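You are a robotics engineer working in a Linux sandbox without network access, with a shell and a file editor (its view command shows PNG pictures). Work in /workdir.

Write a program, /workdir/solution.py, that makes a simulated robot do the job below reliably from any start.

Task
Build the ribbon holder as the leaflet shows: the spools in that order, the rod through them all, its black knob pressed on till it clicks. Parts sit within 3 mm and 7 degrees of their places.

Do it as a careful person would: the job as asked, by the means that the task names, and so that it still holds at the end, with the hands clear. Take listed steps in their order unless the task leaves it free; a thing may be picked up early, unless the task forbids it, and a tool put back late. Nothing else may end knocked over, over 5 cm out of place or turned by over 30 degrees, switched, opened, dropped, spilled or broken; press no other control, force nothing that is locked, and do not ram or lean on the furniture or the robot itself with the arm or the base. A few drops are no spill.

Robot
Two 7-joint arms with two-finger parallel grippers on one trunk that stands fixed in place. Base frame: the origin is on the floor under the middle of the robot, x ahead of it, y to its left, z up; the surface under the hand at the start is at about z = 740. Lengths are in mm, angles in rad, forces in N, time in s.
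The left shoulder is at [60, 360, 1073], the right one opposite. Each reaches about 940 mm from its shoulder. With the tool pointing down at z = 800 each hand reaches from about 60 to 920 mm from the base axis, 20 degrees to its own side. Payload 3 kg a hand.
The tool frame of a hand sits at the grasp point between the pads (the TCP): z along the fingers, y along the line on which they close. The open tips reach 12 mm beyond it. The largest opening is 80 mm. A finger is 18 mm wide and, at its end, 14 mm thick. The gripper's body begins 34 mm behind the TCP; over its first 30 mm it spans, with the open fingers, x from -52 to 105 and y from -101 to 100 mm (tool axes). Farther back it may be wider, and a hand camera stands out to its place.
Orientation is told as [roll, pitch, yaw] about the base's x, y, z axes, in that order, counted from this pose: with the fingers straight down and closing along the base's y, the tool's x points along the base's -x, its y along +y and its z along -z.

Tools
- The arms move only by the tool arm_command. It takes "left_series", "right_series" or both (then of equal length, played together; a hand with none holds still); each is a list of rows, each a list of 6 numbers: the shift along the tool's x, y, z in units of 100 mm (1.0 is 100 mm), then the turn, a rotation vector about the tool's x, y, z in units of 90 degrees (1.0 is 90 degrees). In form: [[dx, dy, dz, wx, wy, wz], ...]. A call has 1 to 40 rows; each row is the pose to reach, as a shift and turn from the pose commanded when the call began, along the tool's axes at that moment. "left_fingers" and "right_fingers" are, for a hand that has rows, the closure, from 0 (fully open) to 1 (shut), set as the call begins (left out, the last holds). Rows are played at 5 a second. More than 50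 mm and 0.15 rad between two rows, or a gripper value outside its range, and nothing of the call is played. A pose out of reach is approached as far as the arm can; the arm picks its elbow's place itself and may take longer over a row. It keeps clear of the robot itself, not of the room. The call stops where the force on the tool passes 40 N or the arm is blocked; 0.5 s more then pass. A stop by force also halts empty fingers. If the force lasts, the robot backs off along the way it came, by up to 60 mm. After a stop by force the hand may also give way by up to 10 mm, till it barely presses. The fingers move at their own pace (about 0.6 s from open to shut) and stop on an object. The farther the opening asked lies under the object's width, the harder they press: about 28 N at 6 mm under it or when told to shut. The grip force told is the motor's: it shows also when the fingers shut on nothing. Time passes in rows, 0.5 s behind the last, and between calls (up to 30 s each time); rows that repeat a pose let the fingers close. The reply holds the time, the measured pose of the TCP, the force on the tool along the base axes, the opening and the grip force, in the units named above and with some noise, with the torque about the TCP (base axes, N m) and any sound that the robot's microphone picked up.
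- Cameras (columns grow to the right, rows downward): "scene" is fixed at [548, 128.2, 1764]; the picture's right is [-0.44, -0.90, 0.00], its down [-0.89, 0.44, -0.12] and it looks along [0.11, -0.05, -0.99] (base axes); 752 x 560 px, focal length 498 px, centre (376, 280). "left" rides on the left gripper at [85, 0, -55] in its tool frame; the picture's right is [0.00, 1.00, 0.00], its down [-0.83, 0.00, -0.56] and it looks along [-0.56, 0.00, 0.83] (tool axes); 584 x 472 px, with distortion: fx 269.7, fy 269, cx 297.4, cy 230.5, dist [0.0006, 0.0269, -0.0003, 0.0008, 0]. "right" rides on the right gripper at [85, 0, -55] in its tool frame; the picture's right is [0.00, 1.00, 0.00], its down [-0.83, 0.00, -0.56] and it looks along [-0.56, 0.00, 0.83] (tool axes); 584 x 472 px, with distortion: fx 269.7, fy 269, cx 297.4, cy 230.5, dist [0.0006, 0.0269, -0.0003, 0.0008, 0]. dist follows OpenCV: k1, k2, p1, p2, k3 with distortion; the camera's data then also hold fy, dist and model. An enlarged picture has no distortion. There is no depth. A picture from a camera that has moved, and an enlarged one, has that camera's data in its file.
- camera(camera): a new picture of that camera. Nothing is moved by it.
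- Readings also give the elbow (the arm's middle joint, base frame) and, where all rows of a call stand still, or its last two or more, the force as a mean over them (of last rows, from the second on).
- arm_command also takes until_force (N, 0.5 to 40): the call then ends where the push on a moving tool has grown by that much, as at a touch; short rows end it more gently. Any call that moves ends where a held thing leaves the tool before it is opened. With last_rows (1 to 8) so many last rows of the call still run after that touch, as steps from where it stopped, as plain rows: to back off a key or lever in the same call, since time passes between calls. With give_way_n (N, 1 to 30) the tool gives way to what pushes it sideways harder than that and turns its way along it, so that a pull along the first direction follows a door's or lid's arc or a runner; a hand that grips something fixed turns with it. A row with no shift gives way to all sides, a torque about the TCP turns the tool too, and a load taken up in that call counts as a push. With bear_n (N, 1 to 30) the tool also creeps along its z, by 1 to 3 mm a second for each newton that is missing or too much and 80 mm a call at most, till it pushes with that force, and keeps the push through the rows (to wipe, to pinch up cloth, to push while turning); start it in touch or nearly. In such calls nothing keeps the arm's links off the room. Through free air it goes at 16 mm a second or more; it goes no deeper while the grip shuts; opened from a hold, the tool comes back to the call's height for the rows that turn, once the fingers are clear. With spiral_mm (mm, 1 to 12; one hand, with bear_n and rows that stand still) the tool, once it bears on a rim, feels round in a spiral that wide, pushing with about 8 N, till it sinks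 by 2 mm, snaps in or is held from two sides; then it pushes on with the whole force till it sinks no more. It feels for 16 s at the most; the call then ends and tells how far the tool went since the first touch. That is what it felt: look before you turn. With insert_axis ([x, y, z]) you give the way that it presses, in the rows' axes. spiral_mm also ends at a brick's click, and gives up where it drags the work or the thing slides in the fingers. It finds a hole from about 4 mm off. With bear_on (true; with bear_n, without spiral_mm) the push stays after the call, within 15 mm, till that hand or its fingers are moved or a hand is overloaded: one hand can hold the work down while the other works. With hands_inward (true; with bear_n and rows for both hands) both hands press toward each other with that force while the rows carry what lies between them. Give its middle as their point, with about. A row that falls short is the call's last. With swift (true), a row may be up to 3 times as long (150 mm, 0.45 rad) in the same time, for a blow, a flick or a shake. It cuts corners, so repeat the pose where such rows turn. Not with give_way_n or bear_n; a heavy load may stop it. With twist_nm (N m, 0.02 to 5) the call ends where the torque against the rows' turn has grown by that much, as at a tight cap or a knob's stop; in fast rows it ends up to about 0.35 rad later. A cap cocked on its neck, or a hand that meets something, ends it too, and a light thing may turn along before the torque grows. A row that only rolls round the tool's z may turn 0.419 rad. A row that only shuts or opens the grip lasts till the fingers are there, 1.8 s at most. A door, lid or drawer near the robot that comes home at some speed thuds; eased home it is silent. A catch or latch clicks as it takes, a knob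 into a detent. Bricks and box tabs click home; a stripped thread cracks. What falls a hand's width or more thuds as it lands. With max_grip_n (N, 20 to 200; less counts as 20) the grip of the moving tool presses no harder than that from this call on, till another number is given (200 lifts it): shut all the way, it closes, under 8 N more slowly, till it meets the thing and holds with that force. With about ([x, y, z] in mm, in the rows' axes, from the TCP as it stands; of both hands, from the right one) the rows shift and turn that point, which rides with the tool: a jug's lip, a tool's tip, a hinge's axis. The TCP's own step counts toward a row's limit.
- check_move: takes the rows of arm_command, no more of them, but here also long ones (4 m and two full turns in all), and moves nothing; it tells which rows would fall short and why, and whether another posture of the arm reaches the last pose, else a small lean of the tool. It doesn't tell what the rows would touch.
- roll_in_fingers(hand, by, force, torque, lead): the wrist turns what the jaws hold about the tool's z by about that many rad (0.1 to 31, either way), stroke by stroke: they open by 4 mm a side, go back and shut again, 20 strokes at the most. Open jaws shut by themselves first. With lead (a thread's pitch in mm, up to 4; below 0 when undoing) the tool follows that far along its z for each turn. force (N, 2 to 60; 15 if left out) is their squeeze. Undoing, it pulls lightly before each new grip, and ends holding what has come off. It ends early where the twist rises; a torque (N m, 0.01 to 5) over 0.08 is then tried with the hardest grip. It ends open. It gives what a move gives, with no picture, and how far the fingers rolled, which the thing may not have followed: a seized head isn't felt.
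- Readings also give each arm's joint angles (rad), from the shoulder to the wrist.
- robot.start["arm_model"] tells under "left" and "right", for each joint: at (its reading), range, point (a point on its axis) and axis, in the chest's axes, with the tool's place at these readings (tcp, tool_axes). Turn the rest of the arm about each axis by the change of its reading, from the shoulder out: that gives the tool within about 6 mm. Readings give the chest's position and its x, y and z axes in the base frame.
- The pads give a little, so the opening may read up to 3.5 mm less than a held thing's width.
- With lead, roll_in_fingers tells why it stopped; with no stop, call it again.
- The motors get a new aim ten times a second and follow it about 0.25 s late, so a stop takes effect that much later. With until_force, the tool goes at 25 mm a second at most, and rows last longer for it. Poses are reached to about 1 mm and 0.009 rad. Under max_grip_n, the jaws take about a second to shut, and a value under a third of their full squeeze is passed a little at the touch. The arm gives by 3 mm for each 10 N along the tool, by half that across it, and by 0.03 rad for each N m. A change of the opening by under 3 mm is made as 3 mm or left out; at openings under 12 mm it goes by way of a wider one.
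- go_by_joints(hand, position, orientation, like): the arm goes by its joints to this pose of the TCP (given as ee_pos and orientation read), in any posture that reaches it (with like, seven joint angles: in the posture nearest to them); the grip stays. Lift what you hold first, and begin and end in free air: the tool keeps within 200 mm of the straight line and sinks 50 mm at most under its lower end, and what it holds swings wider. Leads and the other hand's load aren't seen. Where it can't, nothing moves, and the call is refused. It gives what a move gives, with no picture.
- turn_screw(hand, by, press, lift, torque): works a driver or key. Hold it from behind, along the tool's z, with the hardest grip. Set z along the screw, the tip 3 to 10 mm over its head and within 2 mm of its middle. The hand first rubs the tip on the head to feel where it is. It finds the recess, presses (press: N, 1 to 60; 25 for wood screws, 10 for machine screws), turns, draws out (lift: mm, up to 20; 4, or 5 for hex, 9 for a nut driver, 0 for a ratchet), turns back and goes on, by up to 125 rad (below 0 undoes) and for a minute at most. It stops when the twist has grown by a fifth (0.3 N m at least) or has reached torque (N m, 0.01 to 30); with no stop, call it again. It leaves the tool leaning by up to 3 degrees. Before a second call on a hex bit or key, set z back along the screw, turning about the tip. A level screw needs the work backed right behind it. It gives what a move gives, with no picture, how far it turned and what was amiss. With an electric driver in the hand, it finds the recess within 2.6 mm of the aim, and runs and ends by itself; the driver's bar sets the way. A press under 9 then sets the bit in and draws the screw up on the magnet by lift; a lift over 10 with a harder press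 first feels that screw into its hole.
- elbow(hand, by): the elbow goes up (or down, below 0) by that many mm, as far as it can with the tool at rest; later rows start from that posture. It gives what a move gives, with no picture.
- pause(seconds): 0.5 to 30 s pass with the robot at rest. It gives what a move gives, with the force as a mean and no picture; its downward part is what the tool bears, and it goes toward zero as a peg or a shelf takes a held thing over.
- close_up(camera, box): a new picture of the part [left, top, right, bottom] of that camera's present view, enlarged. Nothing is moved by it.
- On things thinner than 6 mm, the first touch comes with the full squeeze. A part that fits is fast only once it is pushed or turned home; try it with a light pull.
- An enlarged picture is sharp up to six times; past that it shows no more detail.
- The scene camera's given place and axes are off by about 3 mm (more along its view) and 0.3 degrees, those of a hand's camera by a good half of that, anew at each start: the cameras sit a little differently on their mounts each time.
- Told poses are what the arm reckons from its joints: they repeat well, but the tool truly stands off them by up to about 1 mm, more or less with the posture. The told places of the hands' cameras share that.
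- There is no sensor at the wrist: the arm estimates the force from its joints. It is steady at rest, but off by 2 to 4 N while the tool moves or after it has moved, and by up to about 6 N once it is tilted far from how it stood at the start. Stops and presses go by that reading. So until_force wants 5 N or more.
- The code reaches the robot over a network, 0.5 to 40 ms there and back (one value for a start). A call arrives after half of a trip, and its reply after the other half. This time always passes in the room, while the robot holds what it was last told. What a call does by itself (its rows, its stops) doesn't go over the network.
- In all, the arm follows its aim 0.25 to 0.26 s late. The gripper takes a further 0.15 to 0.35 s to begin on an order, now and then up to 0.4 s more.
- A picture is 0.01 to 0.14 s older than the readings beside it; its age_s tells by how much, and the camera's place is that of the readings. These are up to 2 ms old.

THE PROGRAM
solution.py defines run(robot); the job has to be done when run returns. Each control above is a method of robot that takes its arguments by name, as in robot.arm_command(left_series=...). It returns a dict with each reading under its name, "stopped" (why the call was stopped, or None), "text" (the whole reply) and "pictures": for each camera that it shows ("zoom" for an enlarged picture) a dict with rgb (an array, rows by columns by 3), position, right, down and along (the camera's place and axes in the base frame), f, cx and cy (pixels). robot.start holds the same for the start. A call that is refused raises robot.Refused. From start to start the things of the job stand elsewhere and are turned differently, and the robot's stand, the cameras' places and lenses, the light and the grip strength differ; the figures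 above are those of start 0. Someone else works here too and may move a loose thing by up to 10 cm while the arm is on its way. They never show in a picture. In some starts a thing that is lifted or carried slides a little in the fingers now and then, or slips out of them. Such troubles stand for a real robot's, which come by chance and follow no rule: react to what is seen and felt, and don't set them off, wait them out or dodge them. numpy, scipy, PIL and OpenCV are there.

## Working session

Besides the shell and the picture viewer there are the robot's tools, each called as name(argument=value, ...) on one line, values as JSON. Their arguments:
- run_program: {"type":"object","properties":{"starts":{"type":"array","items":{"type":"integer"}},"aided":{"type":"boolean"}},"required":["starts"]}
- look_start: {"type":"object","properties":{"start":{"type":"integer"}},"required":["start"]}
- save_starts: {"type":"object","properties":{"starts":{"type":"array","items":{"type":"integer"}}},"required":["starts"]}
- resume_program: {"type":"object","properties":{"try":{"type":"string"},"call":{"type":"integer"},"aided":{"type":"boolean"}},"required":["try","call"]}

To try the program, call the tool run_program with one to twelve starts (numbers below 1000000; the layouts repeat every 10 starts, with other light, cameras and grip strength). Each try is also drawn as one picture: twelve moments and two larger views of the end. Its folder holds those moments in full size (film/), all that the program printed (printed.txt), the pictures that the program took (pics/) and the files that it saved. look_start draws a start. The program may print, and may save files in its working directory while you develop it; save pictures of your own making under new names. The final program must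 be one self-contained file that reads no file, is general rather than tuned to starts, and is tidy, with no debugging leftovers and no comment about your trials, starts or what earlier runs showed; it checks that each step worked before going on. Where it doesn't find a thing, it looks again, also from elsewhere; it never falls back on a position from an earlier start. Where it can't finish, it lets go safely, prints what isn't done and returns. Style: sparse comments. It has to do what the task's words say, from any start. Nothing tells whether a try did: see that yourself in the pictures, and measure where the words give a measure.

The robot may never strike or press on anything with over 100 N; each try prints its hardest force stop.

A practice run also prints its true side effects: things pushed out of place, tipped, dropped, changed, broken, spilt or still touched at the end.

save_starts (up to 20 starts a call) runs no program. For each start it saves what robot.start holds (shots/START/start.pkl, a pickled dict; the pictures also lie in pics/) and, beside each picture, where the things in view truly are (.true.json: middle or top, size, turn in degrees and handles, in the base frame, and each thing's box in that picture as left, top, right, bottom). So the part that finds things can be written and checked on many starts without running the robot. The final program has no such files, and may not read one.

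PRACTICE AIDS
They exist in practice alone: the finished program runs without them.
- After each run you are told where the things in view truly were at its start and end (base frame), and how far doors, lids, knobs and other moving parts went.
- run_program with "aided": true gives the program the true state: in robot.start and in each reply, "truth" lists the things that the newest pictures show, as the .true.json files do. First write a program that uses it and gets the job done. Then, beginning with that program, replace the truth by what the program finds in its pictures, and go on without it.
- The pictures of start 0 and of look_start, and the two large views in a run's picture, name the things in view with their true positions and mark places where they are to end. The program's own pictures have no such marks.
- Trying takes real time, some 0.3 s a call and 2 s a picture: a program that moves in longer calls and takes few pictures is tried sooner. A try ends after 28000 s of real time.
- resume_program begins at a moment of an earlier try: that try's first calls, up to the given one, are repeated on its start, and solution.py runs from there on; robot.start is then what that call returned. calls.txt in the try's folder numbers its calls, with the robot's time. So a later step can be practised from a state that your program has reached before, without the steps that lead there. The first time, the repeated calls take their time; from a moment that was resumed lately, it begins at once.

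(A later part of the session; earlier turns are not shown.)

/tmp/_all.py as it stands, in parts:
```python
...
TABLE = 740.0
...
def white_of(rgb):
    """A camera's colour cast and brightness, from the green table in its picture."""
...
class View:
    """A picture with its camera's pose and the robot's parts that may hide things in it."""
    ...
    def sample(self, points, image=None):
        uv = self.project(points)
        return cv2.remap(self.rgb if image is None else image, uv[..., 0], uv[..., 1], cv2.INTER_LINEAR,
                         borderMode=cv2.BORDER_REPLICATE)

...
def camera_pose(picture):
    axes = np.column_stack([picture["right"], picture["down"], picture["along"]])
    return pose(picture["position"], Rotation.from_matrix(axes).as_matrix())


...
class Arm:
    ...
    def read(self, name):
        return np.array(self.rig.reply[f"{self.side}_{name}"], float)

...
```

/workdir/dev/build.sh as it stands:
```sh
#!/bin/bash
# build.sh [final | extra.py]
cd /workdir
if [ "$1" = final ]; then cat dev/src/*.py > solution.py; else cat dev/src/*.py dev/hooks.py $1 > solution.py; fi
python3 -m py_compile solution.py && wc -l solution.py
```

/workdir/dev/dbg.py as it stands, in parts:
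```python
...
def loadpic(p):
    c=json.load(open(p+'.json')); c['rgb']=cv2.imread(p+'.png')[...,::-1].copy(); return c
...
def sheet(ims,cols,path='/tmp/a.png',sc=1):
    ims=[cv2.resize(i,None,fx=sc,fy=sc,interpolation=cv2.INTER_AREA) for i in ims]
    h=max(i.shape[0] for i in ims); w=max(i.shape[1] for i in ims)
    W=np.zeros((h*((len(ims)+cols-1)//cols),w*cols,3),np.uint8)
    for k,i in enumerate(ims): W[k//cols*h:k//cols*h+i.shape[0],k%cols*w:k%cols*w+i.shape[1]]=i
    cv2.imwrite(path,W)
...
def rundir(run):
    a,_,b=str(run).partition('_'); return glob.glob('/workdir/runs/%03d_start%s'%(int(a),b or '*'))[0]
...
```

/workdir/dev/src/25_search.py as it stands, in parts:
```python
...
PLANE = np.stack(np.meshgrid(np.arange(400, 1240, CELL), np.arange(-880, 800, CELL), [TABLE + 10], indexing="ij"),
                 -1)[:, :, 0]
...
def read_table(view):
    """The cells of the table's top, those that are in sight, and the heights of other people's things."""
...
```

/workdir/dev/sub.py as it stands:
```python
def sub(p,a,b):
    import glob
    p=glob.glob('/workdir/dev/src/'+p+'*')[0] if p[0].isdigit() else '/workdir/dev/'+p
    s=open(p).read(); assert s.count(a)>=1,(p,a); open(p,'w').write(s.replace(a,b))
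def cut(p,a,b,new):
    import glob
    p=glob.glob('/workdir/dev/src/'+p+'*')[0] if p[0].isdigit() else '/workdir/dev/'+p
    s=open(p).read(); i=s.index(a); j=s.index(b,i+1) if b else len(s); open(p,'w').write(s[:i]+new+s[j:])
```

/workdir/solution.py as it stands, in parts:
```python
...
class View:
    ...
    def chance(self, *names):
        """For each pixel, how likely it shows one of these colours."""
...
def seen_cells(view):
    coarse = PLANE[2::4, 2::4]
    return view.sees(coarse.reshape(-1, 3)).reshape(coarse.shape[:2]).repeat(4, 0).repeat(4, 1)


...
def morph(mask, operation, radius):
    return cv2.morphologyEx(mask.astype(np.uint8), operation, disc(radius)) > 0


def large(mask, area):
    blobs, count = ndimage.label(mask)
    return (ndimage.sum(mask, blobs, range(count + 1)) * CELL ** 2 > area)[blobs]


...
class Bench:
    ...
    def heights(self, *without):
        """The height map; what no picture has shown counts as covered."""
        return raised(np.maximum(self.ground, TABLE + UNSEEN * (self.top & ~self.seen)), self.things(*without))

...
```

```bash
cd /workdir; sed -n '1,/^def seen_cells/p' dev/src/25_search.py; cat > /tmp/t4.py <<'E'
exec(open('dev/dbg.py').read())
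def mapof(run):
    d=rundir(run); c=loadpic(d+'/pics/003_scene')
    v=View(c,camera_pose(c),white_of(c['rgb']))
    top,seen,cl=read_table(v)
    im=v.sample(PLANE)[...,::-1].clip(0,255).astype(np.uint8).copy()
    for m,col in ((top,(0,255,0)),(seen,(255,0,0)),(cl>TABLE,(0,0,255))):
        cs,_=cv2.findContours(m.astype(np.uint8),cv2.RETR_LIST,cv2.CHAIN_APPROX_NONE); cv2.drawContours(im,cs,-1,col,1)
    return im[::-1,::-1].copy(), c['rgb'][...,::-1]
if __name__=='__main__':
    a,b=mapof('52_277'); sheet([a,b],2)
E
python3 /tmp/t4.py
```

```text
# ---------------------------------------------------------------- the table from above

CELL = 2.0
PLANE = np.stack(np.meshgrid(np.arange(400, 1240, CELL), np.arange(-880, 800, CELL), [TABLE + 10], indexing="ij"),
                 -1)[:, :, 0]
LYING = turn(Y, -90)
# how a part can rest, and the headings to try for that
RESTS = {"base": [(shift(), range(0, 180, 4))],
         "parts board": [(shift(), range(0, 180, 4))],
         "reel board": [(shift(), range(0, 90, 5))],
         "panel": [(shift(), range(0, 360, 10)), (turn(X, 90), range(0, 360, 10)), (LYING, range(0, 180, 15))],
         "rail": [(shift(), range(0, 180, 4)), (turn(X, 90), range(0, 180, 3))],
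         "rod": [(LYING, range(0, 360, 2))],
         "knob": [(shift(), [0]), (LYING, range(0, 360, 30))],
         **{colour: [(LYING, range(0, 180, 12)), (shift(), [0])] for colour in SPOOL_COLOURS}}


def cells(points):
    index = np.rint((points[..., :2] - PLANE[0, 0, :2]) / CELL).astype(int)
    return np.clip(index[..., 0], 0, PLANE.shape[0] - 1), np.clip(index[..., 1], 0, PLANE.shape[1] - 1)


def disc(radius):
    return cv2.getStructuringElement(cv2.MORPH_ELLIPSE, (2 * int(radius / CELL) + 1,) * 2)


def raised(heights, things):
    """The height map with these (shape, pose) pairs on it."""
    heights = heights.copy()
    for shape, T in things:
        i, j = cells(apply(T, shape.corners()))
        area = np.s_[max(i.min() - 1, 0):i.max() + 2, max(j.min() - 1, 0):j.max() + 2]
        eyes = PLANE[area].reshape(-1, 3) + 500 * Z
        drop = shape.hit(apply(inv(T), eyes), np.tile(-T[2, :3], (len(eyes), 1)))
        heights[area] = np.maximum(heights[area], (eyes[:, 2] - drop).reshape(heights[area].shape))
    return heights


def underside(shape, T):
    """Points on the lower face of a shape."""
    corners = apply(T, shape.corners())
    lo, hi = corners.min(0), corners.max(0)
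    eyes = np.stack(np.meshgrid(np.arange(lo[0], hi[0], 3.0), np.arange(lo[1], hi[1], 3.0), [lo[2] - 5]), -1)
    eyes = eyes.reshape(-1, 3)
    rise = shape.hit(apply(inv(T), eyes), np.tile(T[2, :3], (len(eyes), 1)))
    return np.vstack([corners, eyes[np.isfinite(rise)] + rise[np.isfinite(rise), None] * Z])


def rested(shape, T, heights, lean=0.25):
    """The pose in which a shape comes to rest from T on these heights."""
    P = underside(shape, T)
    middle = apply(T, shape.middle())
    rise = np.column_stack([np.ones(len(P)), P[:, 1] - middle[1], middle[0] - P[:, 0]])
    dz, ax, ay = optimize.linprog([1, 0, 0], -rise, P[:, 2] - heights[cells(P)],
                                  bounds=[(None, None), (-lean, lean), (-lean, lean)]).x
    return shift(*middle + dz * Z) @ turn((ax, ay, 0), np.degrees(1)) @ shift(*-middle) @ T


def silhouette(shape, T, eye, corner=PLANE[0, 0], size=PLANE.shape[:2]):
    """The cells of the plane that a shape covers for this eye."""
    mask = np.zeros(size, np.uint8)
    for hull in shape.hulls():
        P = apply(T, hull)
        P = eye + (P - eye) * ((corner[2] - eye[2]) / np.minimum(P[:, 2:] - eye[2], -1))
        outline = cv2.convexHull(np.rint((P - corner)[:, 1::-1] / CELL * 16).astype(np.int32))
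        cv2.fillConvexPoly(mask, outline, 1, shift=4)
    return mask


def seen_cells(view):
```

View /tmp/a.png

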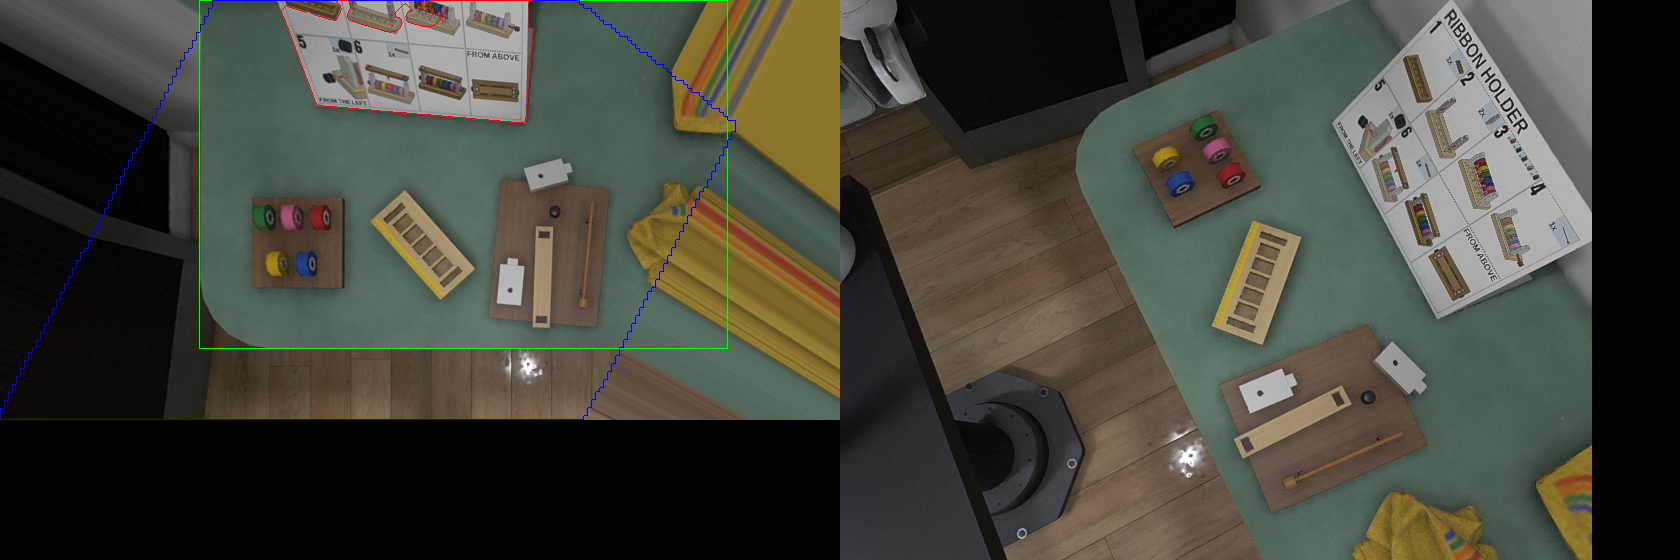

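```bash
cd /workdir; sed -n '/^def morph/,$p' dev/src/25_search.py; grep -n "def chance" -A16 dev/src/20_vision.py; sed -n 1,25p dev/src/20_vision.py
```

```text
def morph(mask, operation, radius):
    return cv2.morphologyEx(mask.astype(np.uint8), operation, disc(radius)) > 0


def large(mask, area):
    blobs, count = ndimage.label(mask)
    return (ndimage.sum(mask, blobs, range(count + 1)) * CELL ** 2 > area)[blobs]


def bare_cells(view, among):
    return morph((misfit(view.colour(view.sample(PLANE, view.smooth(1.0))), "table") < 1.4) & among, cv2.MORPH_OPEN, 4)


def table_round(bare):
    """The rectangle round the wide patches of bare table."""
    top = np.zeros_like(bare)
    top[ndimage.find_objects(large(morph(bare, cv2.MORPH_OPEN, 12), 30000).astype(int))[0]] = True
    return top


def read_table(view):
    """The cells of the table's top, those that are in sight, and the heights of other people's things."""
    seen = seen_cells(view)
    bare = bare_cells(view, seen)
    top = table_round(bare)
    wooden = view.sample(PLANE, view.chance("wood", "board", "rod")) > 0.5
    other = morph(top & seen & ~bare & ~wooden, cv2.MORPH_OPEN, 4)
    core = morph(large(morph(ndimage.binary_fill_holes(other), cv2.MORPH_OPEN, 34), 9000), cv2.MORPH_CLOSE, 30) & ~bare
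    clutter = ndimage.binary_dilation(core, iterations=22, mask=core | other)
    white = view.sample(PLANE, view.chance("white"))
    heights = np.full(top.shape, TABLE, np.float32)
    blobs, count = ndimage.label(clutter)
    for blob in (blobs == k + 1 for k in range(count)):
        heap = np.minimum(20 + CELL * ndimage.distance_transform_edt(blob), 60)
        heights[blob] += 300 if white[blob].mean() > 0.25 else heap[blob]
    return top, seen, heights
95:    def chance(self, *names):
96-        """For each pixel, how likely it shows one of these colours."""
97-        if self.classes is None:
98-            F = self.colour(self.smooth(0.7))
99-            odds = {name: np.exp(-0.5 * misfit(F, name, True)) for name in COLOURS}
100-            total = sum(odds.values()) + 0.003
101-            self.classes = {name: (p / total).astype(np.float32) for name, p in odds.items()}
102-        return sum(self.classes[name] for name in names)
103-
104-    def edges(self, shape, T, span, others):
105-        """For each contour point: the offsets of the strongest picture edges near it, and their weights."""
106-        P, N, outer = shape.contour(apply(inv(T), self.eye))
107-        P, N = apply(T, P), N @ T[:3, :3].T
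108-        keep = self.sees(P, others) & self.sees(P + N, others) & self.sees(P - N, others)
109-        P, N, outer = P[keep], N[keep], outer[keep]
110-        if not len(P):
111-            return P, N, np.zeros((0, 4)), np.zeros((0, 4)), outer, np.zeros(0)


# ---------------------------------------------------------------- seeing

# log(red / green) and log(blue / green) from white, and log(green) from the table's
COLOURS = {"table": (-0.19, -0.13, 0.0), "wood": (0.15, -0.30, 0.33), "board": (0.25, -0.24, -0.23),
           "rod": (0.30, -0.42, -0.1), "white": (0.0, 0.0, 0.58), "black": (0.0, 0.03, -0.8),
           "red": (1.15, 0.0, -0.8), "yellow": (0.19, -1.2, 0.3), "green": (-0.68, -0.64, 0.0),
           "blue": (-0.5, 0.64, -0.35), "pink": (0.63, 0.32, -0.1)}


def log_colour(rgb):
    L = np.log(np.asarray(rgb, np.float32) + 4)
    return np.stack([L[..., 0] - L[..., 1], L[..., 2] - L[..., 1], L[..., 1]], -1)


def white_of(rgb):
    """A camera's colour cast and brightness, from the green table in its picture."""
    F = log_colour(cv2.GaussianBlur(rgb, (0, 0), 1.5)).reshape(-1, 3)
    green = (np.abs(F[:, 0] + F[:, 1] + 0.36) < 0.15) & (np.abs(F[:, 0] - F[:, 1]) < 0.5) & (F[:, 2] > 3.7)
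    if green.mean() < 0.01:
        raise Trouble("the table is not in view")
    return np.median(F[green], 0) - np.float32(COLOURS["table"])
```

```bash
cd /workdir; cp solution.py dev/final_052.py; cat > /tmp/e.py <<'E'
exec(open('dev/sub.py').read())
sub('25','''        heights[blob] += 300 if white[blob].mean() > 0.25 else heap[blob]
    return top, seen, heights
''','''        heights[blob] += 300 if white[blob].mean() > 0.25 else heap[blob]
    # a thing that runs out of the picture may be of any size, and hides what is under it
    bulky = morph(ndimage.binary_fill_holes(other), cv2.MORPH_OPEN, 14) & ~clutter
    return top, seen & ~ndimage.binary_propagation(top & ~seen, mask=bulky | ~seen), heights
''')
E
python3 /tmp/e.py; cat > /tmp/t5.py <<'E'
exec(open('dev/dbg.py').read())
from multiprocessing import Pool
def f(d):
    c=loadpic(sorted(glob.glob(d+'/pics/00[2-5]_scene.png'))[0][:-4])
    v=View(c,camera_pose(c),white_of(c['rgb']))
    top,seen,cl=read_table(v); s0=seen_cells(v); cut=s0&~seen
    im=v.sample(PLANE)[...,::-1].clip(0,255).astype(np.uint8).copy()
    yel=large(morph((v.sample(PLANE,v.chance('yellow'))>.5)&top&seen&(cl==TABLE)&(PLANE[...,1]<-400),cv2.MORPH_OPEN,4),300)
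    im[~s0]//=4
    for m,col in ((top,(0,255,0)),(cl>TABLE,(0,0,255)),(cut,(255,0,255)),(yel,(255,255,0))):
        cs,_=cv2.findContours(m.astype(np.uint8),cv2.RETR_LIST,cv2.CHAIN_APPROX_NONE); cv2.drawContours(im,cs,-1,col,2)
    im=im[::-1,::-1].copy(); cv2.putText(im,d[-3:],(5,30),0,1,(255,255,255),2)
    return d,cut.sum()*4,yel.sum()*4,im
ds=sorted(glob.glob('runs/04[5-9]_*')+glob.glob('runs/052_*'))
with Pool(2) as P: res=P.map(f,ds)
print([(r[0][-3:],int(r[1]),int(r[2])) for r in res if r[1] or r[2]])
sel=sorted([r for r in res if r[1]>300 or r[2]>300],key=lambda r:-r[1]-r[2])
print(len(sel),len(res))
sheet([r[3] for r in sel[:28]],4,sc=.58)
E
time python3 /tmp/t5.py
```

```text
[('210', 3080, 0), ('212', 8040, 0), ('214', 7740, 1320), ('215', 240, 0), ('216', 10336, 0), ('217', 12564, 740), ('218', 1164, 624), ('219', 7428, 536), ('221', 0, 1356), ('222', 0, 1400), ('223', 6896, 9596), ('225', 0, 864), ('226', 18960, 0), ('227', 5560, 0), ('228', 1876, 1536), ('229', 7452, 412), ('230', 2244, 1628), ('231', 11092, 0), ('232', 1372, 1164), ('233', 7640, 1660), ('234', 0, 924), ('235', 9004, 420), ('236', 13576, 960), ('239', 5024, 0), ('240', 2048, 1176), ('241', 5200, 0), ('242', 6836, 1244), ('243', 12556, 1252), ('244', 0, 10624), ('249', 0, 620), ('250', 11268, 544), ('252', 0, 1596), ('254', 0, 320), ('257', 10616, 1832), ('260', 12656, 3080), ('261', 9240, 912), ('266', 14712, 1312), ('267', 908, 0), ('268', 4368, 0), ('269', 1316, 396), ('272', 1516, 576), ('273', 3576, 2268), ('275', 8700, 384), ('276', 8536, 720), ('277', 17480, 2172), ('278', 504, 0), ('279', 0, 1156)]
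46 70
real	0m7.219s
user	0m12.852s
sys	0m0.679s
```

View /tmp/a.png

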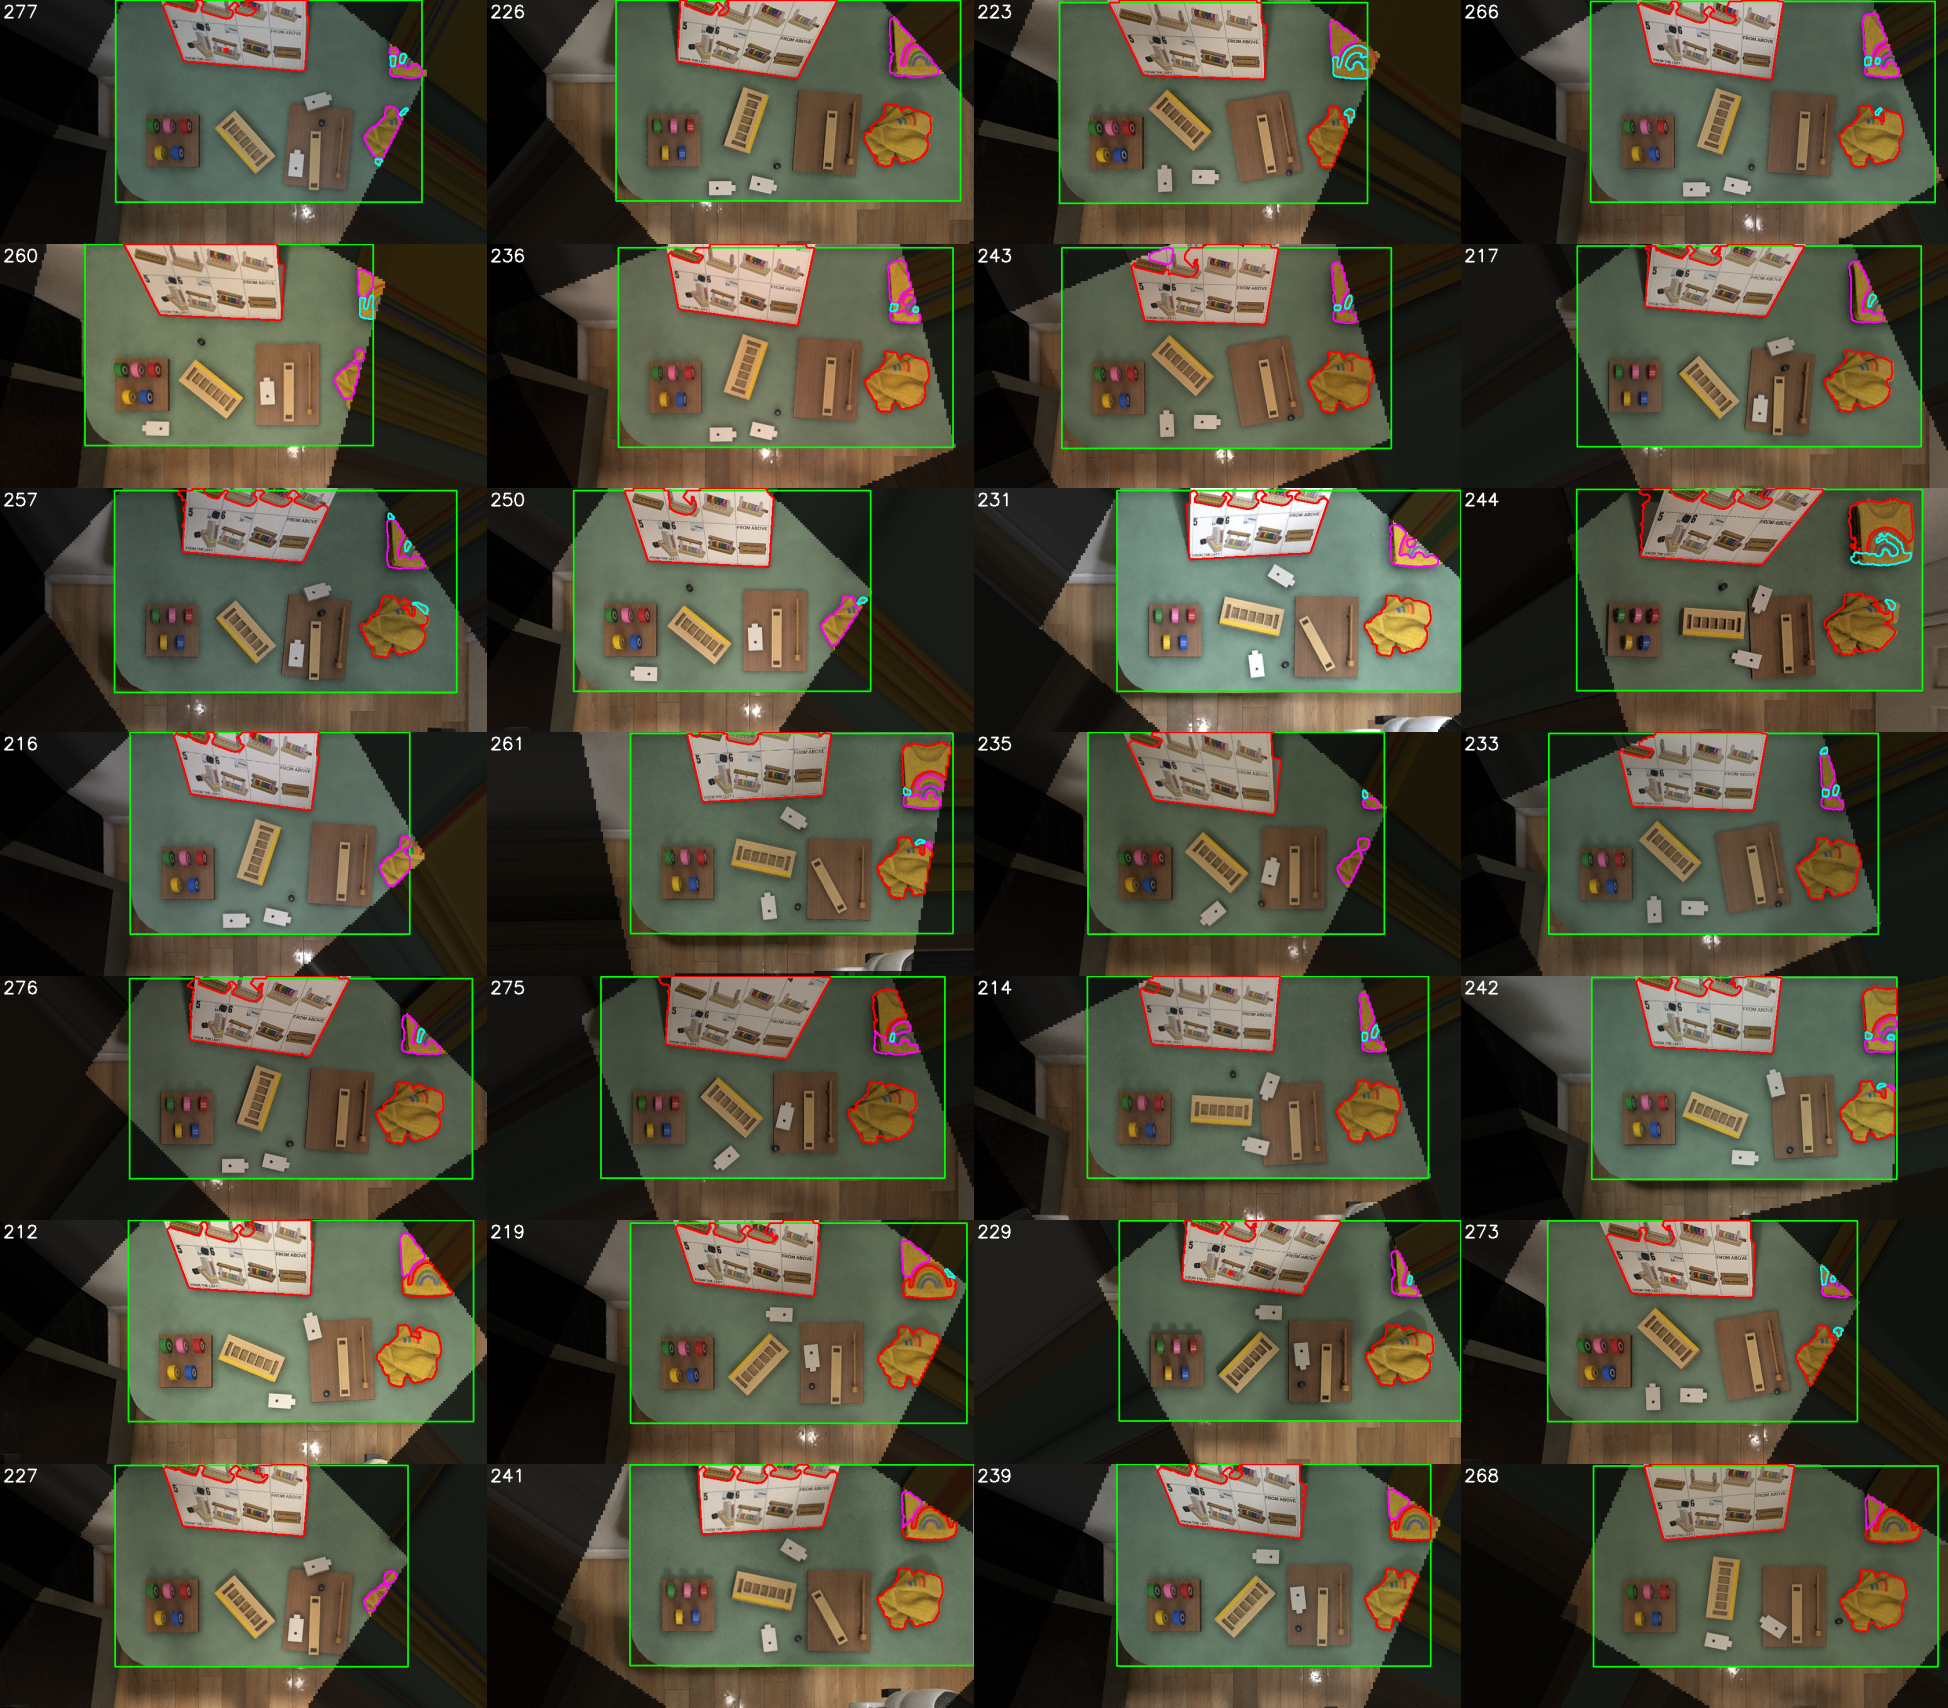

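```bash
cd /workdir; dev/build.sh final; awk 'length>120' solution.py; python3 dev/lint.py; diff dev/final_052.py solution.py
```

```text
2300 solution.py
unused run
undefined set()
627c627,629
<     return top, seen, heights
---
>     # a thing that runs out of the picture may be of any size, and hides what is under it
>     bulky = morph(ndimage.binary_fill_holes(other), cv2.MORPH_OPEN, 14) & ~clutter
>     return top, seen & ~ndimage.binary_propagation(top & ~seen, mask=bulky | ~seen), heights
```

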